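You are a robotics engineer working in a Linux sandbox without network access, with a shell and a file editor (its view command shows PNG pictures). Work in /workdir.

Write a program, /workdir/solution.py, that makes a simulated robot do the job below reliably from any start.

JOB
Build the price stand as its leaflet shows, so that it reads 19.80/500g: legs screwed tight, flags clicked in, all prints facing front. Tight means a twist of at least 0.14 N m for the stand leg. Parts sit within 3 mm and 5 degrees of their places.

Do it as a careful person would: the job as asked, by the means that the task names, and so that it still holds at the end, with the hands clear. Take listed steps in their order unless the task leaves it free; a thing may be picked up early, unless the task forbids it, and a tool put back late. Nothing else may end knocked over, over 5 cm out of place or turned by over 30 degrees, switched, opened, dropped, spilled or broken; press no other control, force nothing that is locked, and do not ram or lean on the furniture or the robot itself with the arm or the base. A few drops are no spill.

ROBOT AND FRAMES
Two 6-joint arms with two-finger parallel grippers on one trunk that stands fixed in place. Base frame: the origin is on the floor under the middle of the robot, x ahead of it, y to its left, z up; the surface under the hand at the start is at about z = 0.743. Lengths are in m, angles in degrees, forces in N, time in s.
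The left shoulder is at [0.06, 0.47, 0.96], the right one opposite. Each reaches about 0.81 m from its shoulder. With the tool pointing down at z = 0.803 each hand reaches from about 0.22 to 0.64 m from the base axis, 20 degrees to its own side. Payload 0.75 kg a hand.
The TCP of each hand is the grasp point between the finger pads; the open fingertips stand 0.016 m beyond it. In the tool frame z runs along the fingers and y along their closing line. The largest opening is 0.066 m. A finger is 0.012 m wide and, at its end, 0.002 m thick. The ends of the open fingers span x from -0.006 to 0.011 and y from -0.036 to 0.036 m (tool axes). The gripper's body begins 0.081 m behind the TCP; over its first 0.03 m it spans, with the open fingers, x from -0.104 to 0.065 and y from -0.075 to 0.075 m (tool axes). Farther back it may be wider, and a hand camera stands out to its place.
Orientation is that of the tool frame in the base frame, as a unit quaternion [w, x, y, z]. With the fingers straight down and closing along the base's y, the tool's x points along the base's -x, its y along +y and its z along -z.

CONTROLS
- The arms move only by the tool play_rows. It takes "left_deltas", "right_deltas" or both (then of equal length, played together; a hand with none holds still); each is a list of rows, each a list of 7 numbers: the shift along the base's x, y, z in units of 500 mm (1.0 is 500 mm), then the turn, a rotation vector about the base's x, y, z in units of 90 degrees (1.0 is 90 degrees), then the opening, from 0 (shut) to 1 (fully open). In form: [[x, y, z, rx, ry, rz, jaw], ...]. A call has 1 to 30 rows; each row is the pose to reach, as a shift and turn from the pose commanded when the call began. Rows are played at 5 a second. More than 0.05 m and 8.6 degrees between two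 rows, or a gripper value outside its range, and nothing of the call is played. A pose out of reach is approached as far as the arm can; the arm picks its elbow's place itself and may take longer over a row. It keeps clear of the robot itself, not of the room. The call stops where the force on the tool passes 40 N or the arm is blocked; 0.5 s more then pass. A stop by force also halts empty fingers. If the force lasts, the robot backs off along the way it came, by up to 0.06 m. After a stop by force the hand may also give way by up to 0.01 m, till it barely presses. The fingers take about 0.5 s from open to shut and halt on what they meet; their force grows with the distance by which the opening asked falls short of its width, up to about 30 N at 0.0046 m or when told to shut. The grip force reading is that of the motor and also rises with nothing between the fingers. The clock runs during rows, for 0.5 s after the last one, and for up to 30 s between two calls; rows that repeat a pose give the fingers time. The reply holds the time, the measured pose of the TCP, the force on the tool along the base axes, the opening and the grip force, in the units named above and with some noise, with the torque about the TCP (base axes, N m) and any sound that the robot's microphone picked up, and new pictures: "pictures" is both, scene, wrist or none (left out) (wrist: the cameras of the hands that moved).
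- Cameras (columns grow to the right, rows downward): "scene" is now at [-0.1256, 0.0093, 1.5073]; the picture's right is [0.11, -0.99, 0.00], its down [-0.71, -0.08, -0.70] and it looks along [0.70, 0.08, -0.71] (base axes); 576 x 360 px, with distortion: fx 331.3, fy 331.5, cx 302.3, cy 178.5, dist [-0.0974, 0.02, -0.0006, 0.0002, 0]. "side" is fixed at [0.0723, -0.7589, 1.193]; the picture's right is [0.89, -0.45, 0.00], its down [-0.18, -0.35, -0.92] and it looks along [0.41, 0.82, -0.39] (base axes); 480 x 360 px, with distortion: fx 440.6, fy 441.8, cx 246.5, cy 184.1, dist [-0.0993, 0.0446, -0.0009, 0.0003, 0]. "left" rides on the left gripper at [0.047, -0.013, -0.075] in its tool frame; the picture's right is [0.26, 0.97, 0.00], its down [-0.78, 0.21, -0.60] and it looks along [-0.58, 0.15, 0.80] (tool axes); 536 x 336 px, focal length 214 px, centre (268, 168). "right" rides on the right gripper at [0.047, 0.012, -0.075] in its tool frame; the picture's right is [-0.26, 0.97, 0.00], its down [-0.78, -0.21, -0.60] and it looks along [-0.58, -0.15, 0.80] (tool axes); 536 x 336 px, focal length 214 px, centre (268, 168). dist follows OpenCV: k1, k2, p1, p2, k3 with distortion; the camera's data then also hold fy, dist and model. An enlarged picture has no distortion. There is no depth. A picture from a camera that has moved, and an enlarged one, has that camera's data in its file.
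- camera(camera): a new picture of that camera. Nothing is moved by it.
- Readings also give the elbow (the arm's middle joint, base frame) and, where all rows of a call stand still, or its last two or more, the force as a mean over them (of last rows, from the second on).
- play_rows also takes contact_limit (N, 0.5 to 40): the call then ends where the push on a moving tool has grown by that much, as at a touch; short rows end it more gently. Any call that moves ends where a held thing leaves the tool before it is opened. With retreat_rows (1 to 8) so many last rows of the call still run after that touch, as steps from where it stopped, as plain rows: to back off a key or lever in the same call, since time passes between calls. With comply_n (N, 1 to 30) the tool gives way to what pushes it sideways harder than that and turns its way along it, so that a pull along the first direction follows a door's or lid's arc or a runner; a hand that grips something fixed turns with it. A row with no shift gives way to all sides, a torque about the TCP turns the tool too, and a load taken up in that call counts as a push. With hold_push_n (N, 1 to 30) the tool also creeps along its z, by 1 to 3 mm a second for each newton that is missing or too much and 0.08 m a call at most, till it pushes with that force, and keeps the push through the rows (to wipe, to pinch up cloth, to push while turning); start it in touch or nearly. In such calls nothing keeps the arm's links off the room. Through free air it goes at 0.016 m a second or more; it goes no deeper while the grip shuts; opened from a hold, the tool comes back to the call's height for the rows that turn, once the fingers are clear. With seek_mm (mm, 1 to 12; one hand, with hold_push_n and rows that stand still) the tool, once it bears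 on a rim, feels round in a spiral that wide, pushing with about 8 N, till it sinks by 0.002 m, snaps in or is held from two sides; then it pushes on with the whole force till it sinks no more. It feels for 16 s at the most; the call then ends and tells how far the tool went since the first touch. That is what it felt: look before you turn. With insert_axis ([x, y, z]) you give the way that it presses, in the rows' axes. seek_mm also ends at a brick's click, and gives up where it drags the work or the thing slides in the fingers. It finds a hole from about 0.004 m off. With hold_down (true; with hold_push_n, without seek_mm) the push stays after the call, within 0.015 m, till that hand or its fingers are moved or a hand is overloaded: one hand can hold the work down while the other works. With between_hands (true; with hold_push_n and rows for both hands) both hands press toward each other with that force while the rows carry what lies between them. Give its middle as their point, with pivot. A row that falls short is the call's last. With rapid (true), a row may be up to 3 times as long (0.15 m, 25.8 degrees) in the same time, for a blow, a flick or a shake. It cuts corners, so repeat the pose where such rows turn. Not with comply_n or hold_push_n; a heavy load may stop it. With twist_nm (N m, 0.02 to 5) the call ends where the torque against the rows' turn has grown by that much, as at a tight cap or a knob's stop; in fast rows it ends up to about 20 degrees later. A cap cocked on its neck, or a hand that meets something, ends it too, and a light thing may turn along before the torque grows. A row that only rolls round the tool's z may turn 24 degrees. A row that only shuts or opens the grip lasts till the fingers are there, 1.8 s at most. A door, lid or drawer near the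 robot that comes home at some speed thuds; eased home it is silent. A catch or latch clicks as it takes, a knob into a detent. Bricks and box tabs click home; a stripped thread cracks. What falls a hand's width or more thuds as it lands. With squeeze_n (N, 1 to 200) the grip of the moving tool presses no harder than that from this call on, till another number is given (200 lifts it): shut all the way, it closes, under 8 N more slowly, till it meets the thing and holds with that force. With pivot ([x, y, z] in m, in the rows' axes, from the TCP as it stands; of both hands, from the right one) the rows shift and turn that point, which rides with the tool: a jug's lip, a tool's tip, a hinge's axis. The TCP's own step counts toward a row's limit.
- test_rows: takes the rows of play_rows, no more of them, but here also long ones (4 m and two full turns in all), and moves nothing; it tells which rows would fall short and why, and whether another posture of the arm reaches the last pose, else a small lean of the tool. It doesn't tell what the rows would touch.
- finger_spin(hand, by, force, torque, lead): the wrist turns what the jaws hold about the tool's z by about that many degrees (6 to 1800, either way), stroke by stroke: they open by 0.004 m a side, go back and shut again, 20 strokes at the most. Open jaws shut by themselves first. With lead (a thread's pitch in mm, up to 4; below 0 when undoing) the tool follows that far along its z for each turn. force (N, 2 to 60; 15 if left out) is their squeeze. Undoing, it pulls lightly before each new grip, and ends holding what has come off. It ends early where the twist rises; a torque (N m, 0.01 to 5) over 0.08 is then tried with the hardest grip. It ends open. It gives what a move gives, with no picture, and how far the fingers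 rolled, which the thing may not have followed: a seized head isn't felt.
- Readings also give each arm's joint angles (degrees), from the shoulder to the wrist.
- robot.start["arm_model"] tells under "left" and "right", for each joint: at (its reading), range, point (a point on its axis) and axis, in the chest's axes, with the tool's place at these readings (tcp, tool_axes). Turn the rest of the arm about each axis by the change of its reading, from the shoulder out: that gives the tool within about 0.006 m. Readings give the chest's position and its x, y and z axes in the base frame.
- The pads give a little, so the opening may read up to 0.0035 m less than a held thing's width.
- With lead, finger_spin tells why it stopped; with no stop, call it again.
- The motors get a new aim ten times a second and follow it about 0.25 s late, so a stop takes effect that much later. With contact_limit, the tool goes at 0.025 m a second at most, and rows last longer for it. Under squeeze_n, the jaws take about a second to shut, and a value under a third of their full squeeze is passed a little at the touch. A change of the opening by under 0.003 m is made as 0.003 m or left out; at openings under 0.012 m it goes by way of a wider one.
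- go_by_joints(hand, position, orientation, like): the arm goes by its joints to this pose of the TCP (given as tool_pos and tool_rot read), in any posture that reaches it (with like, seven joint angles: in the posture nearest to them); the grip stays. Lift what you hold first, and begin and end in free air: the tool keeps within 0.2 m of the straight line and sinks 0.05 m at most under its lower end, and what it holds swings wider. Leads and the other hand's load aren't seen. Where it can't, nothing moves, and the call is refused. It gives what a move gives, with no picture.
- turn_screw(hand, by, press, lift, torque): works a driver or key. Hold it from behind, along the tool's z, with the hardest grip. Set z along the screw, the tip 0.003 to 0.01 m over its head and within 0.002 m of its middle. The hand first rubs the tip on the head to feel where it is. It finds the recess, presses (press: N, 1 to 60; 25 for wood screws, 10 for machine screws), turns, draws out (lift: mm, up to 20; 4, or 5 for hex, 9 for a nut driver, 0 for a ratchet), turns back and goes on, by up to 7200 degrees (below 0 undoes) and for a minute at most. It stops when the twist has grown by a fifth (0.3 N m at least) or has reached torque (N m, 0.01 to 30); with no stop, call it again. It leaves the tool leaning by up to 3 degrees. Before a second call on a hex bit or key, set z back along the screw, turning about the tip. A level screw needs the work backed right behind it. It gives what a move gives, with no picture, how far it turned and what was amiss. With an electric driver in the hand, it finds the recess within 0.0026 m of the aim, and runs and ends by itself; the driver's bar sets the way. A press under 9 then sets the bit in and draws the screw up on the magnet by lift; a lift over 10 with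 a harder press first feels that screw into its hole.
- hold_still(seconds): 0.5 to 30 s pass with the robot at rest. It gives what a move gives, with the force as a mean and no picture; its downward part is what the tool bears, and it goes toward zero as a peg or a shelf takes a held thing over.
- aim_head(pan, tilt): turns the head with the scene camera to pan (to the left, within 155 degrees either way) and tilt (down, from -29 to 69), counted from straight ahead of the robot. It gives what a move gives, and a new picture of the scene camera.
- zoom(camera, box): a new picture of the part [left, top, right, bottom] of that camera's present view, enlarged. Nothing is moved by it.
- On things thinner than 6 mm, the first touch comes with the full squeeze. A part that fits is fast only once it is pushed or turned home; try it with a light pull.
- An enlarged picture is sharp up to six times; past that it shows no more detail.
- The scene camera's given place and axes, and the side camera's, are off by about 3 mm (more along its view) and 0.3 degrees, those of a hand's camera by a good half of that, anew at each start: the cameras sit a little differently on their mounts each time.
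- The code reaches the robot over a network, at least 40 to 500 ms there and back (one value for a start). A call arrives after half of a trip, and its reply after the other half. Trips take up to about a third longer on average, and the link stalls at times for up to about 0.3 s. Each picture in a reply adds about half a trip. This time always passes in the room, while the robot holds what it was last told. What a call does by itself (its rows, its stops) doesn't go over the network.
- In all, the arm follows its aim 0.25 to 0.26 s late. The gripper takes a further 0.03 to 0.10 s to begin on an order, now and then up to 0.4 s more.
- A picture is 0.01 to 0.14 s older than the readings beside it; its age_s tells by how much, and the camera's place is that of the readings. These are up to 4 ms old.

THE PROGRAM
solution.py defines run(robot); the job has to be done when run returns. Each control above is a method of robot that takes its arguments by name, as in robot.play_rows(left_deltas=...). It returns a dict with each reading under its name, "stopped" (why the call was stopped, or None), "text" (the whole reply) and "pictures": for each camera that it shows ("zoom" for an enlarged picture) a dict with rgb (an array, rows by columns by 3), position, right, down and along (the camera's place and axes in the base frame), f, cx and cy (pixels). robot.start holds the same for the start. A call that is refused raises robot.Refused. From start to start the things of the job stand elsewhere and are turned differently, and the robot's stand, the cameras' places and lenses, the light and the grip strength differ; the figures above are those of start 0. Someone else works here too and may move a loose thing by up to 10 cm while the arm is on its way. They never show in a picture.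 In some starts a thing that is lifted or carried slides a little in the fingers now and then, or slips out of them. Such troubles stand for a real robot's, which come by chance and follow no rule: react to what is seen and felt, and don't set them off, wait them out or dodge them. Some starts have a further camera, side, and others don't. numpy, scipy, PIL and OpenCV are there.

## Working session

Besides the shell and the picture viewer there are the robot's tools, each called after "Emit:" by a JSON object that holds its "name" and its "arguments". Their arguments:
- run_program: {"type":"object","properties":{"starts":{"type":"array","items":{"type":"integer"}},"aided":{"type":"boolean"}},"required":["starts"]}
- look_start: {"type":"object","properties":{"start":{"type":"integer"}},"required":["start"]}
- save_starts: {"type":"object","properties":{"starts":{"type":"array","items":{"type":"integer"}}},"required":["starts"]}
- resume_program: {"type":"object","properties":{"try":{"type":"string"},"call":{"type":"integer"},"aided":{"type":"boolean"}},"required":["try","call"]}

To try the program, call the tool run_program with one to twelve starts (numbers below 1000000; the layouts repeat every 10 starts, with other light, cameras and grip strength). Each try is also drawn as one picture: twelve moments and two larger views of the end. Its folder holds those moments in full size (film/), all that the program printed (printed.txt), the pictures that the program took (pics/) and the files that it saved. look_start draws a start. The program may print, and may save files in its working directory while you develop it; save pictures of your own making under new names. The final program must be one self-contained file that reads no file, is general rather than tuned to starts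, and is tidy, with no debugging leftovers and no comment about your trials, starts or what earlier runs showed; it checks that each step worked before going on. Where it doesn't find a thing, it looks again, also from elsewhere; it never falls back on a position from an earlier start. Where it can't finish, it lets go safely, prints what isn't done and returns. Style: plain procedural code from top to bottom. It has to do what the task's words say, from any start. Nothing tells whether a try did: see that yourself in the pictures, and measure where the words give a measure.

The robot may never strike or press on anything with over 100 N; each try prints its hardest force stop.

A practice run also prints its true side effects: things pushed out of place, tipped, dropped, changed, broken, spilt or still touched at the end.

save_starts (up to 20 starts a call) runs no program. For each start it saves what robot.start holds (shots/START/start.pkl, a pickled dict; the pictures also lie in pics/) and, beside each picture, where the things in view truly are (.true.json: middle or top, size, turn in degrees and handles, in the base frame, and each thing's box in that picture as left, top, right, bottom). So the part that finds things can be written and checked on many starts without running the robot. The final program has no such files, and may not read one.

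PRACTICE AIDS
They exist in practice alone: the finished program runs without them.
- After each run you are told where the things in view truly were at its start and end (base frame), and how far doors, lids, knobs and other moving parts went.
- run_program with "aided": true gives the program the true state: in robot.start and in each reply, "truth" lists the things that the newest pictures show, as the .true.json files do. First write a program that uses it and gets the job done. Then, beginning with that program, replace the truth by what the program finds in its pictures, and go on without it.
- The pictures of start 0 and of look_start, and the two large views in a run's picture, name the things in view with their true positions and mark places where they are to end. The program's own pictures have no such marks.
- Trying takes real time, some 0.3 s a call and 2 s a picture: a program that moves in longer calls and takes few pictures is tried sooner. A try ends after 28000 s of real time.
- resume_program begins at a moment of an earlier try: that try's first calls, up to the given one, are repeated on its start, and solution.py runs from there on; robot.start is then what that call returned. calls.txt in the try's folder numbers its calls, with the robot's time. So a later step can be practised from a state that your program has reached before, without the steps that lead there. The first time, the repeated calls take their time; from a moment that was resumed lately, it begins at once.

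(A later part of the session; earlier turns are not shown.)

```bash
cd /workdir && cat src/p1.py
```

```text
"""Builds the price stand of the leaflet so that it reads 19.80/500g.

Lengths are in mm. Poses are 4 x 4 matrices in the frame of the work board: its origin is the
middle of the board's top, x points away from the robot, y to the left and z up.
"""
import cv2
import numpy as np
from scipy.optimize import linear_sum_assignment
from scipy.spatial.transform import Rotation

DEG = np.pi / 180
EX, EY, EZ = np.eye(3)
HANDS = ("left", "right")
OTHER = {"left": "right", "right": "left"}
SIDE = {"left": 1, "right": -1}
rng = np.random.default_rng(0)


# ---------------------------------------------------------------------------- poses

def unit(v):
    return v / np.maximum(np.linalg.norm(v, axis=-1, keepdims=True), 1e-12)


def rot(v):
    v = np.array(v, float)
    return Rotation.from_rotvec(v.reshape(-1, 3)).as_matrix().reshape(v.shape[:-1] + (3, 3))


def rotvec(R):
    return Rotation.from_matrix(R.reshape(-1, 3, 3)).as_rotvec().reshape(R.shape[:-2] + (3,))


def pose(p=(0, 0, 0), R=np.eye(3)):
    p = np.asarray(p, float)
    T = np.zeros(np.broadcast_shapes(p.shape[:-1], R.shape[:-2]) + (4, 4))
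    T[..., :3, :3], T[..., :3, 3], T[..., 3, 3] = R, p, 1
    return T


def turn(axis, angle):
    return pose(R=rot(np.multiply.outer(angle, axis)))


def up(height):
    return pose(np.multiply.outer(height, EZ))


def inv(T):
    R = np.swapaxes(T[..., :3, :3], -1, -2)
    return pose(-(R @ T[..., :3, 3:])[..., 0], R)


def apply(T, points):
    points = np.asarray(points, float)
    shift = T[..., :3, 3] if points.ndim == 1 else T[..., None, :3, 3]
    return points @ np.swapaxes(T[..., :3, :3], -1, -2) + shift


def twist(d, centre=np.zeros(3)):
    """The motion that turns by d[3:] about the centre and shifts by d[:3]."""
    d = np.asarray(d, float)
    return pose(centre + d[..., :3], rot(d[..., 3:])) @ pose(-centre)


def between(A, B, centre):
    """The shift of the centre and the turn that take pose A to pose B."""
    M = B @ inv(A)
    return np.concatenate([apply(M, centre) - centre, rotvec(M[..., :3, :3])], -1)


def adjoint(T):
    R = T[:3, :3]
    return np.block([[R, np.cross(T[:3, 3], R.T).T], [np.zeros((3, 3)), R]])


def angle(R):
    return np.arccos(np.clip((np.trace(R[..., :3, :3], axis1=-2, axis2=-1) - 1) / 2, -1, 1))


# ---------------------------------------------------------------------------- shapes
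# An edge sample is a row of point, tangent and the normals of the two faces that meet there.
# A box is (x0, x1, y0, y1, z0, z1). A lathe is (x, y, [(radius, z), ...]) from the bottom up.

def line(a, b, n1, n2):
    a, b = np.array(a, float), np.array(b, float)
    length = np.linalg.norm(b - a)
    count = max(1, round(length - 1.5))
    part = (0.75 + (np.arange(count) + 0.5) / count * (length - 1.5)) / length
    return np.c_[a + part[:, None] * (b - a), np.tile(np.r_[unit(b - a), n1, n2], (count, 1))]


def arc(centre, radius, start, end, n1, n2):
    """Each normal is given by its outward and its upward part."""
    count = max(2, int(radius * (end - start)))
    a = start + (np.arange(count) + 0.5) / count * (end - start)
    out = np.c_[np.cos(a), np.sin(a), 0 * a]
    return np.c_[centre + radius * out, np.cross(EZ, out),
                 n1[0] * out + n1[1] * EZ, n2[0] * out + n2[1] * EZ]


def rim(x0, x1, y0, y1, z, radius=0, face=1, hole=False):
    r, top = radius, face * EZ
    edges = [line((x, y0 + r, z), (x, y1 - r, z), top, top if hole else s * EX)
             for x, s in ((x0, -1), (x1, 1))]
    edges += [line((x0 + r, y, z), (x1 - r, y, z), top, top if hole else s * EY)
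              for y, s in ((y0, -1), (y1, 1))]
    corners = ((x1 - r, y1 - r), (x0 + r, y1 - r), (x0 + r, y0 + r), (x1 - r, y0 + r))
    if radius > 2:
        edges += [arc(c + (z,), r, k * np.pi / 2, (k + 1) * np.pi / 2, (0, face), (1, 0))
                  for k, c in enumerate(corners)]
    return np.vstack(edges)


def block(x0, x1, y0, y1, z0, z1, radius=0):
    edges = [rim(x0, x1, y0, y1, z1, radius), rim(x0, x1, y0, y1, z0, radius, -1)]
    if radius == 0:
        edges += [line((x, y, z0), (x, y, z1), s * EX, t * EY)
                  for x, s in ((x0, -1), (x1, 1)) for y, t in ((y0, -1), (y1, 1))]
    return np.vstack(edges)


def plate(outline, half):
    """The edges of both faces of an upright plate with this outline in y and z."""
    edges = []
    for a, b in zip(outline, np.roll(outline, -1, 0)):
        out = unit(np.array([0, b[1] - a[1], a[0] - b[0]]))
        edges += [line((s * half, *a), (s * half, *b), s * EX, out) for s in (-1, 1)]
    return np.vstack(edges)


def make_shape(edges, boxes, lathes=(), colour=None):
    """Boxes hold the whole part, for collisions; cores lie inside it and hide its own edges."""
    edges, boxes = list(edges), [np.array(b, float) for b in boxes]
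    cores = [b + np.tile([0.8, -0.8], 3) for b in boxes]
    for x, y, profile in lathes:
        profile = np.array(profile, float)
        steps = np.diff(np.r_[[(0, profile[0, 1])], profile, [(0, profile[-1, 1])]], axis=0)
        normals = unit(steps[:, ::-1] * (1, -1))
        for (r, z), n1, n2 in zip(profile, normals, normals[1:]):
            bend = n1[0] * n2[1] - n1[1] * n2[0]
            if bend < 0:
                n1 = n2 = (1, 0)
            if abs(bend) > 0.3:
                edges.append(arc((x, y, z), r, 0, 2 * np.pi, n1, n2))
        for (r0, z0), (r1, z1) in zip(profile, profile[1:]):
            if z1 > z0:
                r, c = max(r0, r1), 0.7 * min(r0, r1)
                boxes.append(np.array([x - r, x + r, y - r, y + r, z0, z1]))
                cores.append(np.array([x - c, x + c, y - c, y + c, z0, z1 - 0.5]))
    boxes = np.array(boxes)
    low, high = boxes[:, ::2].min(0), boxes[:, 1::2].max(0)
    corners = np.array([(x, y, z) for x in (low[0], high[0]) for y in (low[1], high[1])
                        for z in (low[2], high[2])])
    return dict(edges=np.vstack(edges), boxes=boxes, cores=np.array(cores), lathes=lathes,
                colour=colour, corners=corners, centre=(low + high) / 2,
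                radius=float(np.linalg.norm(high - low) / 2))


def limbs(lathes, eye):
    """The outlines of turned parts as they are seen from the eye."""
    edges = [np.zeros((0, 12))]
    for x, y, profile in lathes:
        bearing, distance = np.arctan2(eye[1] - y, eye[0] - x), np.hypot(eye[0] - x, eye[1] - y)
        for (r0, z0), (r1, z1) in zip(profile, profile[1:]):
            if r0 == r1 and distance > 2 * r0:
                for a in bearing + np.array([-1, 1]) * np.arccos(r0 / distance):
                    out = np.array([np.cos(a), np.sin(a), 0])
                    foot = (x, y, 0) + r0 * out
                    edges.append(line(foot + z0 * EZ, foot + z1 * EZ, unit(eye - foot), out))
    return np.vstack(edges)


MAT_TOP, TABLE_TOP = -8.0, -11.0
FOOT_TOP, STUD_TOP, STUD_Y = 12.0, 24.0, 80.0
LEG_SHOULDER, LEG_TOP = 50.0, 63.0
RAIL_TOP, POCKET_DEPTH, SLOT_DEPTH, PIN_LENGTH = 34.0, 14.2, 14.2, 12.0
POCKET_X, SLOT_X, HOLE_Y = -9.0, 11.0, 136.0
POCKETS = {"yuan": (102, 30), "one": (68, 30), "nine": (34, 30), "point": (7, 16),
           "eight": (-20, 30), "zero": (-54, 30), "weight": (-95, 44)}
RACK_SLOTS = [(x, y) for x in range(-116, 117, 58) for y in (-225, 225)]


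def board_shape():
    fixtures = [((-135, 136, y - 29, y + 29, 0, 11.8), 2) for y in (-225.4, 225.4)]
    fixtures += [((-140, -110, y - 15, y + 15, 0, 16), 4) for y in (-60, 60)]
    fixtures += [((129.5, 150.5, -105, 105, 0, 17.8), 3)]
    edges = [rim(-160, 160, -260, 260, 0, 12), rim(-170, 230, -290, 290, MAT_TOP, 16)]
    edges += [block(*box, radius) for box, radius in fixtures]
    edges += [rim(x - 6, x + 6, y - 16, y + 16, 11.8, hole=True) for x, y in RACK_SLOTS]
    slabs = [(-160, 160, -260, 260, -40, 0), (-170, 230, -290, 290, -40, MAT_TOP)]
    return make_shape(edges, slabs + [box for box, _ in fixtures])


def foot_shape():
    stud = [(4, FOOT_TOP), (4, STUD_TOP - 1), (3, STUD_TOP)]
    return make_shape([block(-42.5, 42.5, -110, 110, 0, 11.4, 15)],
                      [(-42.5, 42.5, -100, 100, 0, FOOT_TOP), (-33, 33, -110, 110, 0, FOOT_TOP)],
                      [(0, y, stud) for y in (-STUD_Y, STUD_Y)], "dark")


def leg_shape():
    profile = [(14, 0), (14, 16), (9, 20), (9, LEG_SHOULDER), (5, LEG_SHOULDER),
               (5, LEG_TOP - 2), (3.5, LEG_TOP)]
    return make_shape([], [], [(0, 0, profile)], "steel")


def rail_shape():
    box = (-19, 19, -150, 150, 0, RAIL_TOP)
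    edges = [block(*box, 2), rim(SLOT_X - 3.1, SLOT_X + 3.1, -95.7, 95.7, RAIL_TOP, hole=True)]
    edges += [rim(POCKET_X - 5.7, POCKET_X + 5.7, y - w / 2 - 0.4, y + w / 2 + 0.4, RAIL_TOP,
                  hole=True) for y, w in POCKETS.values()]
    edges += [arc((0, y, RAIL_TOP), 4.76, 0, 2 * np.pi, (0, 1), (0, 1)) for y in (-HOLE_Y, HOLE_Y)]
    edges += [arc((0, y, 0), 5.4, 0, 2 * np.pi, (0, -1), (0, -1)) for y in (-STUD_Y, STUD_Y)]
    return make_shape(edges, [box], colour="dark")


def tile_shape(width):
    box = (-5, 5, -width / 2, width / 2, -28, 28)
    return make_shape([block(*box)], [box], colour="yellow")


def card_shape():
    """The card with both sides of the thin gold line that runs round its print."""
    box, edges = (-2.5, 2.5, -95, 95, 0, 125), []
    for d in (-0.6, 0.6):
        edges += [line((-2.5, -90, z + d), (-2.5, 90, z + d), -EX, -EX) for z in (63, 122)]
        edges += [line((-2.5, y + d, 65), (-2.5, y + d, 120), -EX, -EX) for y in (-92, 92)]
    return make_shape([block(*box)] + edges, [box], colour="red")


def flag_shape(radii, colour):
    a = np.arange(len(radii)) * 2 * np.pi / len(radii)
    outline = np.c_[np.cos(a), np.sin(a)] * np.array(radii)[:, None] + (0, 112)
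    r = max(radii)
    head = [(-2.5, 2.5, -r * w, r * w, 112 - r * h, 112 + r * h)
            for w, h in ((1, 0.45), (0.8, 0.8), (0.45, 1))]
    stem = [(3.5, -PIN_LENGTH), (4.5, 1.5 - PIN_LENGTH), (4.5, 0), (7, 0), (7, 39), (3, 46),
            (3, 112 - r)]
    shape = make_shape([plate(outline, 2)], head, [(0, 0, stem)], colour)
    shape["cores"][:3] = (-1.2, 1.2, -15, 15, 97, 127)
    rounded = np.abs(shape["edges"][:, 2] - 43) < 10
    return dict(shape, edges=shape["edges"][~rounded])


SHAPES = {
    "board": board_shape(), "foot": foot_shape(), "leg": leg_shape(), "rail": rail_shape(),
    "star": flag_shape([30.7, 23] * 12, "orange"), "round": flag_shape([28] * 40, "green"),
    "card": card_shape(), **{f"tile{width}": tile_shape(width) for width in (16, 30, 44)},
}
# The rest of the workplace: table, leaflets, the tray side, and the bin with its walls and sign.
SURROUNDINGS = np.array([(-215, 600, -900, 900, -80, TABLE_TOP), (420, 600, -900, 900, -40, 900),
                         (255, 600, -275, 900, -40, 330), (250, 600, -900, -510, -40, 330),
                         (-150, 600, 345, 900, -40, 60), (-165, 55, 320, 900, -40, 9),
                         (-150, 160, -900, -322, -40, 7), (-135, 5, -900, -345, -40, 86),
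                         (59, 69, -900, -331, -40, 48), (100, 108, -900, -329, -40, 100),
                         (137, 149, -900, -376, -40, 166), (-200, 600, -900, -590, -40, 90)], float)
# The robot's own deck with the margin that the arms keep from it, in the base frame.
DECK = np.array([(-300, 184, -630, 630, 600, 845)], float)


# ---------------------------------------------------------------------------- the arms

CHAIN = (((0, 0, 0), EZ), ((0, 0, 0), EY), ((59.55, 0, 300), EY), ((0, 0, 300), EZ),
         ((0, 0, 0), EY), ((0, 0, 0), EZ))
HAND_LENGTH, FULL_OPENING = 199.7, 66.0
FINGERTIP = np.array([2.25, 0, 16])
JOINT_RANGE = np.radians([(-170, 170), (-100, 66), (14, 170), (-150, 150), (10, 121), (-170, 170)])


def shoulder(hand):
    return np.array([60, 470 * SIDE[hand], 960.0])


def joint_signs(hand):
    return np.array([-SIDE[hand], 1, 1, -SIDE[hand], 1, -SIDE[hand]])


def links(hand, q):
    """The frames of the six links and of the tool, in the robot's base frame."""
    q = q * joint_signs(hand)
    frames = [pose(shoulder(hand))]
    for j, (shift, axis) in enumerate(CHAIN):
        frames.append(frames[-1] @ pose(shift, rot(np.multiply.outer(q[..., j], axis))))
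    return frames[1:] + [frames[-1] @ up(HAND_LENGTH)]


def jacobian(hand, frames):
    axes = np.array([T[:3, :3] @ axis for T, (_, axis) in zip(frames, CHAIN)])
    axes *= joint_signs(hand)[:, None]
    return np.c_[np.cross([T[:3, 3] for T in frames[:6]], axes), axes].T


def joints_for(hand, T):
    """The joint angles for tool poses in the base frame; nan where the wrist is out of reach."""
    wrist = T[..., :3, 3] - HAND_LENGTH * T[..., :3, 2] - shoulder(hand)
    out, height = np.hypot(wrist[..., 0], wrist[..., 1]), wrist[..., 2]
    upper, crank = np.hypot(59.55, 300), np.arctan2(59.55, 300)
    cosine = (out ** 2 + height ** 2 - upper ** 2 - 300 ** 2) / (600 * upper)
    bend = np.arccos(np.clip(cosine, -1, 1))
    waist = np.arctan2(wrist[..., 1], wrist[..., 0])
    lift = np.arctan2(out, height) - np.arctan2(300 * np.sin(bend), upper + 300 * np.cos(bend))
    M = inv(turn(EZ, waist) @ turn(EY, lift + bend)) @ T
    q = np.stack([waist, lift - crank, bend + crank, np.arctan2(M[..., 1, 2], M[..., 0, 2]),
                  np.arccos(np.clip(M[..., 2, 2], -1, 1)),
                  np.arctan2(M[..., 2, 1], -M[..., 2, 0])], -1)
    return np.where(np.abs(cosine)[..., None] < 1, q * joint_signs(hand), np.nan)


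def joint_room(q):
    """How far the joints stay inside their working range; negative if they do not."""
    room = np.minimum(q - JOINT_RANGE[:, 0], JOINT_RANGE[:, 1] - q).min(-1)
    return np.nan_to_num(room, nan=-1)


def joint_torques(hand, frames, forces):
    """The torques (N m) from forces, each given as the last joint before it, point and force."""
    J = jacobian(hand, frames)
    return sum((np.arange(6) <= last) * (np.r_[force, np.cross(point, force)] @ J)
               for last, point, force in forces) / 1000


def weight_torques(hand, frames):
    top, elbow, wrist = (T[:3, 3] for T in frames[1:4])
    return joint_torques(hand, frames, [(1, (top + elbow) / 2, -7.84 * EZ),
                                        (2, (elbow + wrist) / 2, -7.35 * EZ),
                                        (5, apply(frames[5], (-8, 0, 85)), -7.35 * EZ)])


def finger_balls():
    """Balls (x, y, z, radius) that fill one finger; y counts outward from its grip."""
    levels = (16.3, 0, -31, -47, -75)
    spans = ((-2.5, -8.3, -19.2, -28, -20), (7, 10.7, 17, 26, 20),
             (0.5, 2, 5.3, 6.3, 7.5), (3, 11, 24, 27, 27))
    balls = []
    for z in (14.9, 11.7, 7.5, 2.5, -4, -11, -19, -28, -38, -50, -64):
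        x0, x1, y0, y1 = (np.interp(-z, np.negative(levels), span) for span in spans)
        r = (y1 - y0) / 2
        for x in np.linspace(x0 + r, x1 - r, int((x1 - x0) / (2.2 * r)) + 1):
            balls.append((x, y0 + r, z, r))
    return np.array(balls)


FINGER_BALLS = finger_balls()
PALM_BALLS = np.array([(x, y, -85.5, 15) for x in (-8, 5) for y in np.linspace(-63, 63, 8)]
                      + [(x, y, z, 15) for x, z in ((-97, -111), (-78, -119)) for y in (-11, 11)]
                      + [(-28, 0, -92, 16), (-15, 0, -115, 32), (-53, 0, -125, 20),
                         (0, 0, -150, 37), (0, 0, -195, 42)], float)
ROOM_OF_HAND = np.array([(-45, 45, -45, 45, -60, 35), (-135, 90, -95, 95, -300, -50)], float)


def hand_balls(hand, opening):
    finger = FINGER_BALLS + (0, opening / 2, 0, 0)
    camera = [(52, -12 * SIDE[hand], -81, 19), (30, -6 * SIDE[hand], -86, 12)]
    return np.vstack([finger, finger * (1, -1, 1, 1), PALM_BALLS, camera])


def arm_balls(frames, balls):
    """The middles and radii of the balls on the tool and of those along the arm."""
    top, elbow, wrist = (T[..., None, :3, 3] for T in frames[1:4])
    along = np.linspace(0, 1, 7)[:-1, None]
    middles = [apply(frames[6], balls[:, :3]), elbow + along * (wrist - elbow),
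               top + along * (elbow - top)]
    return np.concatenate(middles, -2), np.r_[balls[:, 3], [48] * 6, [55] * 6]
```

```bash
cd /workdir && cat src/p3.py src/p4.py
```

```text
# ---------------------------------------------------------------------------- room and reach

def gaps(middles, radii, boxes):
    """For each set of balls, its least distance from the boxes, up to 30 mm."""
    points = middles.reshape(-1, 3)
    radius = np.tile(radii, len(middles))
    low, high = (points.T - radius - 30).copy(), (points.T + radius + 30).copy()
    least = np.full(len(points), 30.0)
    outer = low.min(1), high.max(1)
    for T, half in boxes:
        centre, reach = -T[:3, 3] @ T[:3, :3], half @ np.abs(T[:3, :3])
        a, b = centre - reach, centre + reach
        if (a < outer[1]).all() and (b > outer[0]).all():
            k = np.flatnonzero((low[2] < b[2]) & (low[1] < b[1]) & (high[1] > a[1])
                               & (low[0] < b[0]) & (high[0] > a[0]))
            beyond = np.maximum(np.abs(apply(T, points[k])) - half, 0)
            least[k] = np.minimum(least[k], np.sqrt((beyond ** 2).sum(1)) - radius[k])
    return least.reshape(len(middles), -1).min(1)


BERTH = 2.0


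def obstacles(without=()):
    """All that the hands keep off. Small loose parts topple easily and get a wider berth."""
    boxes = placed_boxes(np.eye(4), SURROUNDINGS) + placed_boxes(where("base"), DECK)
    for name in (name for name in parts if name not in without):
        berth = BERTH * (is_loose(name) and name != "rail" and not state["daring"])
        boxes += placed_boxes(where(name), shape_of(name)["boxes"] + np.tile([-berth, berth], 3))
    return boxes


def part_balls(shape):
    """Balls that cover a shape, for carrying it."""
    balls = []
    for box in shape["boxes"]:
        low, high = box[::2], box[1::2]
        r = max((high - low).min() / 2, (high - low).max() / 30)
        grid = [np.linspace(a + r, b - r, int((b - a) / (1.6 * r)) + 1) if b - a > 2.1 * r
                else [(a + b) / 2] for a, b in zip(low, high)]
        balls += [(x, y, z, 1.2 * r) for x in grid[0] for y in grid[1] for z in grid[2]]
    return np.array(balls)


def tool_balls(hand, opening, load=None):
    """The balls of a hand with a margin round its body, and those of what it carries."""
    balls = hand_balls(hand, opening)
    balls[:, 3] += np.clip((-balls[:, 2] - 20) / 20, 0, 3)
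    if load:
        carried = part_balls(shape_of(load))
        carried[:, :3] = apply(nodes[load]["T"], carried[:, :3])
        balls = np.vstack([balls, carried])
    return balls


def clearance(hand, q, balls, boxes, other_arm=True):
    middles, radii = arm_balls(true_links(hand, q), balls)
    least = gaps(middles, radii, boxes)
    if other_arm:
        others, sizes = robot_balls([OTHER[hand]])
        big, near = radii > 5, sizes > 5
        near &= (np.abs(others - middles.mean((0, 1))) < np.ptp(middles, axis=(0, 1)) + 150).all(1)
        for other, size in zip(others[near], sizes[near]):
            apart = np.linalg.norm(middles[:, big] - other, axis=2) - radii[big] - size - 10
            least = np.minimum(least, apart.min(1))
    return least


def joints_at(hand, T):
    """The joint readings at which the hand truly has this pose."""
    return joints_for(hand, inv(where("base")) @ T) - joint_error(hand)


def tool_at(hand, q):
    return true_links(hand, q)[6]


def stretch(hand, a, b, balls, boxes):
    """Postures along a straight way in joint space, with their travel and clearance."""
    span = np.linalg.norm(balls[:, :2], axis=1).max()
    count = int(np.abs(b - a) @ (600, 600, 450, 220, 260, span) / 7) + 2
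    q = np.linspace(a, b, count)
    tips = apply(links(hand, q)[6], [(0, 0, 30), (-100, 0, -110), (0, 70, -85), (0, -70, -85)])
    travel = np.r_[0, np.cumsum(np.linalg.norm(np.diff(tips, axis=0), axis=2).max(1))]
    return q, travel, clearance(hand, q, balls, boxes)


def postures_near(hand, q, count, spread):
    """Random postures that hold the hand higher and nearer to its shoulder."""
    T = tool_at(hand, q)
    inward = unit((apply(where("base"), shoulder(hand)) - T[:3, 3]) * (1, 1, 0))
    shifts = rng.uniform(15, 230 / (1 + 2 * spread), (count, 1)) * (
        EZ + inward * rng.uniform(0, 1, (count, 1)) ** 2
        + rng.normal(0, 0.25 + spread, (count, 3)) * (1, 1, 0.3))
    leans = rng.normal(0, 8 * DEG * spread, (count, 3))
    postures = joints_at(hand, twist(np.c_[shifts, leans], T[:3, 3]) @ T)
    return postures[joint_room(postures) > -3 * DEG]


def route(hand, goal, balls, boxes):
    """A free way to a posture as a list of stretches, or None. Ways branch out from both ends
    till they can be joined; the room that they must keep grows with the distance from the ends."""
    def free(a, b, first, last):
        q, travel, room = stretch(hand, a, b, balls, boxes)
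        need = np.minimum(first + 0.1 * travel, last + 0.1 * (travel[-1] - travel))
        return (q, room, travel[-1]) if (room >= np.minimum(need, margin)).all() else None

    ends = np.array([arms[hand]["q"], goal])
    trees = [[dict(q=q, need=room - 1.5, ways=[], length=0)]
             for q, room in zip(ends, clearance(hand, ends, balls, boxes))]
    for count, spread, margin in ((0, 0, 14), (12, 0, 14), (40, 0, 14), (60, 1, 12), (60, 1, 9),
                                  (60, 0.5, 6)):
        for tree in trees:
            highest = sorted(tree, key=lambda node: -tool_at(hand, node["q"])[2, 3])
            stems = tree[:1] + highest[:3] * bool(spread)
            for stem in stems:
                for q in postures_near(hand, stem["q"], count // len(stems), spread):
                    way = free(stem["q"], q, stem["need"], 30)
                    if way:
                        tree.append(dict(q=q, need=stem["need"] + 0.1 * way[2],
                                         ways=stem["ways"] + [way], length=stem["length"] + way[2]))
        pairs = sorted(((a, b) for a in trees[0] for b in trees[1]),
                       key=lambda pair: pair[0]["length"] + pair[1]["length"])
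        for a, b in pairs[::1 + len(pairs) // 60]:
            across = free(a["q"], b["q"], a["need"], b["need"])
            if across:
                back = [(q[::-1], room[::-1]) for q, room, _ in b["ways"][::-1]]
                return [way[:2] for way in a["ways"] + [across]] + back
    return None


# ---------------------------------------------------------------------------- moving
# The servos are soft and have friction, so each command leads its posture by the expected
# sag and drag, and a move ends with the command where the joints do not creep.

SAG = np.array([0, -0.162, -0.15, -0.7, -0.05, -1.8]) * DEG
DRAG = np.array([0.15, 0.2, 0.25, 0.12, 0.1, 0.1]) * DEG
LOAD_DRAG = np.array([0, 0.085, 0.03, 0, 0, 0]) * DEG
STIFFNESS = np.array([43, 265, 227, 10, 37, 10.4])


def command_for(hand, q, direction=0.0, force=np.zeros(3)):
    """The commanded tool pose that holds a posture, drags it along or pushes with a force."""
    frames = links(hand, q)
    torque = weight_torques(hand, frames)
    push = joint_torques(hand, frames, [(5, frames[6][:3, 3], force @ where("base")[:3, :3])])
    drag = DRAG + LOAD_DRAG * np.abs(torque)
    return links(hand, q + SAG * torque + direction * drag + push / STIFFNESS)[6]


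def stance(hand):
    """The posture that a hand was last sent to, or after a touch the one that it reads."""
    return arms[hand]["q"] if arms[hand]["aim"] is None else arms[hand]["aim"]


def commands_along(hand, postures, force=np.zeros(3)):
    direction, commands = np.zeros(6), []
    for before, q in zip([stance(hand), *postures], postures):
        direction = np.clip(direction + (q - before) / (0.05 * DEG), -1, 1)
        commands.append(command_for(hand, q, direction, force))
    return commands


def take_command(hand):
    """Gives a hand a known command where it stands; after a stop the command is not known."""
    robot, arm = state["robot"], arms[hand]
    arm["command"] = T = command_for(hand, stance(hand))
    orientation = np.roll(Rotation.from_matrix(T[:3, :3]).as_quat(), 1)
    try:
        note(robot.go_by_joints(hand=hand, position=(T[:3, 3] / 1000).tolist(),
                                orientation=orientation.tolist(),
                                like=list(state["reply"][hand + "_joint angles"])))
    except robot.Refused:
        pass


def send(commands, **options):
    """Plays each hand's commanded poses as rows. Returns why the robot stopped, or None."""
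    for hand in commands:
        if arms[hand]["command"] is None:
            take_command(hand)
    hands, queue = list(commands), list(np.stack(list(commands.values()), 1))
    while queue:
        rows, first = [], np.array([arms[hand]["command"] for hand in hands])
        last = first
        while queue and len(rows) < 30 and angle(inv(first) @ last).max() < 150 * DEG:
            d = np.array([between(A, B, A[:3, 3]) for A, B in zip(last, queue[0])])
            part = (np.linalg.norm(d.reshape(-1, 2, 3), axis=2) / (48, 8.3 * DEG)).max()
            last = queue.pop(0) if part <= 1 else twist(d / np.ceil(part), last[:, :3, 3]) @ last
            rows.append([np.r_[between(A, B, A[:3, 3]) / np.repeat([500, 90 * DEG], 3),
                               arms[hand]["jaw"] / FULL_OPENING].tolist()
                         for hand, A, B in zip(hands, first, last)])
        deltas = {hand + "_deltas": list(own) for hand, own in zip(hands, zip(*rows))}
        reply = note(state["robot"].play_rows(**deltas, pictures="none", **options))
        for hand, T in zip(hands, last):
            arms[hand]["command"] = T
        if reply["stopped"] or "out of reach" in reply["text"]:
            for hand in HANDS:
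                arms[hand].update(command=None, aim=None)
            state["knocks"] += "force on the tool" in reply["text"] or "blocked" in reply["text"]
            return reply["stopped"] or "out of reach"
    return None


def follow(hand, postures, free=True):
    """Goes through postures, one a row, and comes to rest. Free means that nothing is touched."""
    commands = commands_along(hand, postures)
    stopped = send({hand: commands + commands[-1:] * 3 + [command_for(hand, postures[-1])]})
    arms[hand]["aim"] = postures[-1] if free and not stopped else None
    return not stopped


def travel(hand, T):
    """Moves a hand to a pose by a free way, slowly where room is scarce."""
    arm, goal = arms[hand], joints_at(hand, T)
    if joint_room(goal) < -3 * DEG:
        return False
    balls = tool_balls(hand, arm["opening"] if arm["held"] else arm["jaw"], arm["held"])
    boxes = obstacles([arm["held"]])
    ways = route(hand, goal, balls, boxes)
    if ways is None and clearance(hand, arm["q"][None], balls, boxes)[0] < 2:
        slide(hand, up(LIFT) @ where(hand))
        ways = route(hand, goal, balls, boxes)
    if ways is None:
        return False
    postures = []
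    for q, room in ways:
        T = links(hand, q)[6]
        shift = np.linalg.norm(np.diff(T[:, :3, 3], axis=0), axis=1)
        pace = np.clip(room[1:] * 1.5 - 3, 8, 42)
        rows = np.r_[0, np.cumsum(np.maximum(shift / pace, angle(inv(T[:-1]) @ T[1:]) / (7 * DEG)))]
        steps = np.linspace(0, rows[-1], int(rows[-1]) + 2)[1:]
        part = np.interp(steps, rows, np.linspace(0, 1, len(q)))
        postures += list(q[0] + part[:, None] * (q[-1] - q[0]))
    arm["trim"] = np.zeros(6)
    return follow(hand, np.array(postures))


def trimmed(hand, T):
    """The postures to send a hand to, so that it truly comes to these poses."""
    return joints_at(hand, twist(arms[hand]["trim"], T[..., :3, 3]) @ T)


def slide(hand, T, pace=6.0, free=True, hop=0.0):
    """Moves a hand straight to a pose, allowing for how far it has fallen short of late.
    With a hop it rises on the way, so that it arrives from above."""
    arm, here, start = arms[hand], where(hand), tool_at(hand, stance(hand))
    if arm["aim"] is not None:
        miss = np.clip(between(here, start, here[:3, 3]), -6 * LOOSE, 6 * LOOSE)
        arm["trim"] = 0.4 * arm["trim"] + 0.6 * miss
    d = between(start, twist(arm["trim"], T[:3, 3]) @ T, start[:3, 3])
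    length = max(np.linalg.norm(d[:3]), np.linalg.norm(d[3:]) / (0.8 * DEG)) + 4 * hop
    share = np.linspace(0, 1, int(length / pace) + 2)[1:]
    way = up(hop * np.sin(np.pi * share)) @ twist(np.outer(share, d), start[:3, 3]) @ start
    postures = joints_at(hand, way)
    return joint_room(postures).min() > -5 * DEG and follow(hand, postures, free)


def advance(hand, T):
    """Slides a hand to a pose. False if it cannot, or if its fingers have run into something."""
    if slide(hand, T) and (inv(T) @ where(hand))[2, 3] > -8:
        return True
    arms[hand]["aim"] = None
    return False


def miss_of(hand, T):
    return np.linalg.norm(where(hand)[:3, 3] - T[:3, 3])


def set_jaw(hand, opening):
    arms[hand]["jaw"] = float(np.clip(opening, 0, FULL_OPENING))
    send({hand: [command_for(hand, stance(hand))] * 3})


def park(hand):
    """Takes a hand to its own side, out of the other's way and of the head's view."""
    spot = where("base") @ pose((270, 430 * SIDE[hand], 1090)) @ turn(EY, 180 * DEG)
    return miss_of(hand, spot) < 20 or travel(hand, spot)


def make_room(hand):
    if not arms[OTHER[hand]]["held"]:
        park(OTHER[hand])


# ---------------------------------------------------------------------------- choosing grasps

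LIFT, BACK_OFF, FINGER_GAP, GUARD_GAP, HELD_LEEWAY = 35.0, 45.0, 4.5, 3.0, 2.5
LAST_RESORT = 12
SKEWS = {"leg": (), "rail": (10, 18), "card": (3, 5, 7, 10)}
EASY_SKEW = {"rail": 10, "card": 4}
HOLDER_DEPTH = {"card": 17.0, "star": PIN_LENGTH, "round": PIN_LENGTH}


def grasp_table(kind):
    """All grasps of a kind of part, as tool poses in its frame with their width and cost."""
    if kind.startswith("tile"):
        width = float(kind[4:])
        grips = [(EX, 10, (0, 0, 18), 2, 0), (EX, 10, (0, 0, 0), 4, 2),
                 (EY, width, (0, 0, 17), 3, 0.3), (EY, width, (0, 0, 17), 0, 0.8),
                 (EY, width, (0, 0, 0), 3, 0.6), (EY, width, (0, 0, 0), 0, 1.1),
                 (EY, width, (0, 0, -17), 3, 3), (EY, width, (0, 0, -17), 0, 3.5),
                 (EZ, 56, (0, 0, 0), 3, 1.5), (EZ, 56, (0, 0, 0), 0, 2)]
    elif kind == "leg":
        grips = [(EY, 18, (0, 0, 35), 5, 0), (EY, 18, (0, 0, 43), 4, LAST_RESORT),
                 (EY, 28, (0, 0, 8), 4, LAST_RESORT)]
    elif kind == "rail":
        grips = [(EX, 38, (0, y, 21), 3, abs(y) / 6) for y in (0, -15, 15, -30, 30)]
    elif kind == "card":
        spots = [(0, 111)] + [(s * y, z) for s in (-1, 1)
                              for y, z in ((25, 111), (50, 111), (80, 111), (80, 80))]
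        grips = [(EX, 5, (0, y, z), 2, abs(y) / 30) for y, z in spots]
    else:
        grips = [(EX, 5, (0, 0, 118), 5, 0), (EY, 14, (0, 0, 30), 3, 6)]
    poses, widths, costs = [], [], []
    for axis, width, point, depth, cost in grips:
        for z in rot(np.outer(np.arange(0, 360, 10) * DEG, axis)) @ np.roll(axis, 1):
            for y in (axis, -axis):
                R = np.c_[np.cross(y, z), y, z]
                poses.append(pose(point + depth * z - R @ FINGERTIP, R))
                widths.append(width)
                costs.append(cost)
    poses = np.array(poses)
    own = placed_boxes(np.eye(4), SHAPES[kind]["boxes"])
    keep = gaps(apply(poses, PALM_BALLS[:, :3]), PALM_BALLS[:, 3], own) > 4
    return dict(kind=kind, T=poses[keep], width=np.array(widths)[keep], cost=np.array(costs)[keep],
                leeway=np.zeros(keep.sum()))


GRASPS = {kind: grasp_table(kind) for kind in SHAPES if kind not in ("board", "foot")}


def alike(kind, T):
    """The poses that make no difference to a part's job: a leg may be turned about its axis."""
    if kind != "leg":
        return T[None]
    level = np.arctan2(-T[2, 0], T[2, 1]) + np.pi / 2 if abs(T[2, 2]) < 0.7 else 0
    return T @ turn(EZ, level + np.arange(0, 360, 15 if abs(T[2, 2]) > 0.7 else 180) * DEG)


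def stance_costs(hand, T, widths, leeway, boxes):
    """What it costs to come to these tool poses open and to rise from them; inf if it cannot.
    The leeway, in mm and degrees, is how far a pose may eat into the margins."""
    cost, leeway = np.full(len(T), np.inf), np.maximum(leeway, 1.2 * state["daring"])
    k = np.flatnonzero(T[:, 2, 2] < 0.2 + DEG * leeway)
    if len(k) == 0:
        return cost
    q = joints_at(hand, np.stack([T[k], T[k] @ up(-BACK_OFF / 3), T[k] @ up(-BACK_OFF),
                                  up(LIFT) @ T[k]]))
    room = joint_room(q).min(0)
    fine = (room > -DEG * leeway[k]) & (np.nan_to_num(np.ptp(q, axis=0).max(1), nan=9) < 40 * DEG)
    k, q, room = k[fine], q[:, fine], room[fine]
    for width in np.unique(widths[k]):
        balls = tool_balls(hand, min(width + 2 * FINGER_GAP, FULL_OPENING))
        i = np.flatnonzero(widths[k] == width)
        gap = np.full(len(i), 30.0)
        for stage in q:
            if len(i):
                gap = np.minimum(gap, clearance(hand, stage[i], balls, boxes, False))
                fine = gap > 0.3 - leeway[k[i]]
                i, gap = i[fine], gap[fine]
        tilt = np.arccos(np.clip(-T[k[i], 2, 2], -1, 1))
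        cost[k[i]] = (3 * np.maximum(1 - gap / 7, 0) ** 2 + (tilt / (70 * DEG)) ** 2
                      + 1.5 * np.maximum(1 - room[i] / (20 * DEG), 0) ** 2)
    return cost


def grasp_costs(table, T, boxes, wanted=None, skews=(), rolls=()):
    """Cost and tool pose of each hand's grasps of a part at pose T. A skewed or rolled grasp meets
    the part at an angle, and the part swings square as it is gripped and lifted."""
    kind = table["kind"]
    skews, rolls = (np.r_[0, angles, np.negative(angles)] for angles in (skews, rolls))
    angles = np.array([(0, 0, 0, skew, 0, roll) for skew in skews for roll in rolls])
    strain = (angles ** 2).sum(1) / EASY_SKEW.get(kind, 7) ** 2
    leans = twist(angles * DEG, FINGERTIP - (7 if kind == "rail" else 4) * EZ)
    cost = np.full((2, len(table["T"])), np.inf)
    tools, squares = np.zeros((2,) + cost.shape + (4, 4))
    usable = (table["cost"] < LAST_RESORT) | state["daring"]
    for h, hand in enumerate(HANDS):
        k = np.flatnonzero(usable if wanted is None else usable & wanted[h])
        if len(k):
            square = alike(kind, T)[None] @ table["T"][k, None]
            options = (square[:, :, None] @ leans).reshape(len(k), -1, 4, 4)
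            widths, leeway = np.repeat([table["width"][k], table["leeway"][k]], options.shape[1], 1)
            costs = stance_costs(hand, options.reshape(-1, 4, 4), widths, leeway, boxes)
            costs = (costs.reshape(len(k), -1, len(leans)) + strain).reshape(len(k), -1)
            best, each = costs.argmin(1), np.arange(len(k))
            cost[h, k] = costs[each, best] + table["cost"][k] / 2
            tools[h, k], squares[h, k] = options[each, best], square[each, best // len(leans)]
    return cost, tools, squares


def resting_poses(kind):
    """The ways a part can be set down on the origin."""
    if kind.startswith("tile"):
        ways = [(up(28), 30), (up(5) @ turn(EY, 90 * DEG), 45), (up(5) @ turn(EY, -90 * DEG), 45)]
    elif kind == "leg":
        ways = [(np.eye(4), 360), (pose((-30, 0, 13.9)) @ turn(EY, 96.6 * DEG), 45)]
    elif kind == "rail":
        ways = [(np.eye(4), 15)]
    else:
        ways = []
    return [turn(EZ, a * DEG) @ T for T, step in ways for a in range(0, 360, step)]


def set_down_places(name, boxes):
    """Poses in a holder or on the free part of the board, where a part can wait."""
    kind = parts[name]["kind"]
    if kind in HOLDER_DEPTH:
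        others = solids(["board", name])
        return [T for parent, T in seats(kind) if parent == "board" and (
            T[0, 0] > 0.99 or kind != "card") and overlap(kind, T, others) < 0]
    raised = [(T, half) for T, half in boxes if inv(T)[2, 3] + half @ np.abs(T[:3, 2]) > 1]
    grid = np.array([(x, y, 6.0) for x in range(-135, 121, 15) for y in range(-170, 171, 10)])
    free = np.minimum(gaps(grid[:, None], np.array([25.0]), raised) + 25, 48)
    spots, (count, spacing) = [], (200, 14) if kind == "rail" else (12, 65)
    for k in np.argsort(-free + 0.03 * grid[:, 0]):
        if free[k] > 24 and all(np.linalg.norm(grid[k] - spot) > spacing for spot in spots):
            spots.append(grid[k])
    ways = resting_poses(kind)
    poses = np.array([pose(spot * (1, 1, 0)) @ T for spot in spots[:count] for T in ways])
    if len(poses) == 0:
        return []
    balls = part_balls(SHAPES[kind])
    middles = apply(poses, balls[:, :3])
    return list(poses[(gaps(middles, balls[:, 3], raised) > (3 if state["daring"] else 6))
                      & (middles[:, :, 0].min(1) > -153)])


def first_grasps(name, boxes):
    """The grasps that a part can be taken by now, or the one that it is held by."""
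    table = GRASPS[parts[name]["kind"]]
    if held(name):
        hand, grip = parent_of(name), inv(nodes[name]["T"])
        table = dict(table, T=np.vstack([[grip], table["T"]]), cost=np.r_[3, table["cost"]],
                     width=np.r_[parts[name]["width"], table["width"]],
                     leeway=np.r_[HELD_LEEWAY, table["leeway"]])
        costs = np.full((2, len(table["T"])), np.inf)
        costs[HANDS.index(hand), 0] = 0
        return table, costs, *np.tile(where(hand), (2,) + costs.shape + (1, 1))
    free = np.outer([not arms[hand]["held"] for hand in HANDS], np.ones(len(table["T"]), bool))
    sunk = overlap(table["kind"], where(name), solids([name])) > 4
    skews = SKEWS.get(table["kind"], (3, 6) if sunk else (5, 10))
    rolls = (10, 18) if state["daring"] and name.startswith("tile") and is_loose(name) else ()
    return table, *grasp_costs(table, where(name), boxes, free, skews, rolls)


def plan(name, goal, without=(), keep_free=None):
    """The first step of the cheapest way to bring a part to its goal, with at most three
    set-downs; None if there is no way. With boxes to keep free, the step is a set-down."""
    boxes = obstacles([name, *without])
    table, taking, tools, squares = first_grasps(name, boxes)
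    for count, (hand, tool) in enumerate([] if held(name) else parts[name]["failed grasps"]):
        h = HANDS.index(hand)
        taking[h, angle(inv(tool) @ tools[h]) < 25 * DEG] += 4 if count < 4 else np.inf
    if not np.isfinite(taking.min()):
        return None

    def penalty(T):
        return 6 * sum(np.abs(apply(T, EX * 20) - apply(old, EX * 20)).max() < 12
                       for old in parts[name]["failed places"]) * held(name)

    boxes += keep_free or []
    giving = 2 * grasp_costs(table, goal, boxes)[0]
    total = taking + giving + (np.inf if keep_free else penalty(goal))
    target = [goal] * taking.size
    if total.min() > 9 + 6 * held(name):
        places = set_down_places(name, boxes)
        wanted = np.isfinite(taking) | np.isfinite(giving)
        costs = [grasp_costs(table, T, boxes, wanted)[0] for T in places]
        onward = np.array([5 + (cost + giving).min() for cost in costs])
        if places and min(total.min(), (np.min(costs + taking, (1, 2)) + onward).min()) > 20:
            costs = [grasp_costs(table, T, boxes)[0] for T in places]
            for _ in range(2):
                via = np.min(costs + onward[:, None, None], 0)
                onward = np.minimum(onward, 5 + np.min(costs + via, (1, 2)))
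        for T, cost, rest in zip(places, costs, onward):
            own = taking + cost + penalty(T) + (min(rest, 40) if keep_free or held(name) else rest)
            target = [T if better else old for better, old in zip((own < total).ravel(), target)]
            total = np.minimum(own, total)
    if not np.isfinite(total.min()):
        return None
    h, k = np.unravel_index(total.argmin(), total.shape)
    target = target[total.argmin()]
    return dict(hand=HANDS[h], tool=tools[h, k], square=squares[h, k], width=table["width"][k],
                cost=total.min(), target=target, final=target is goal)
```

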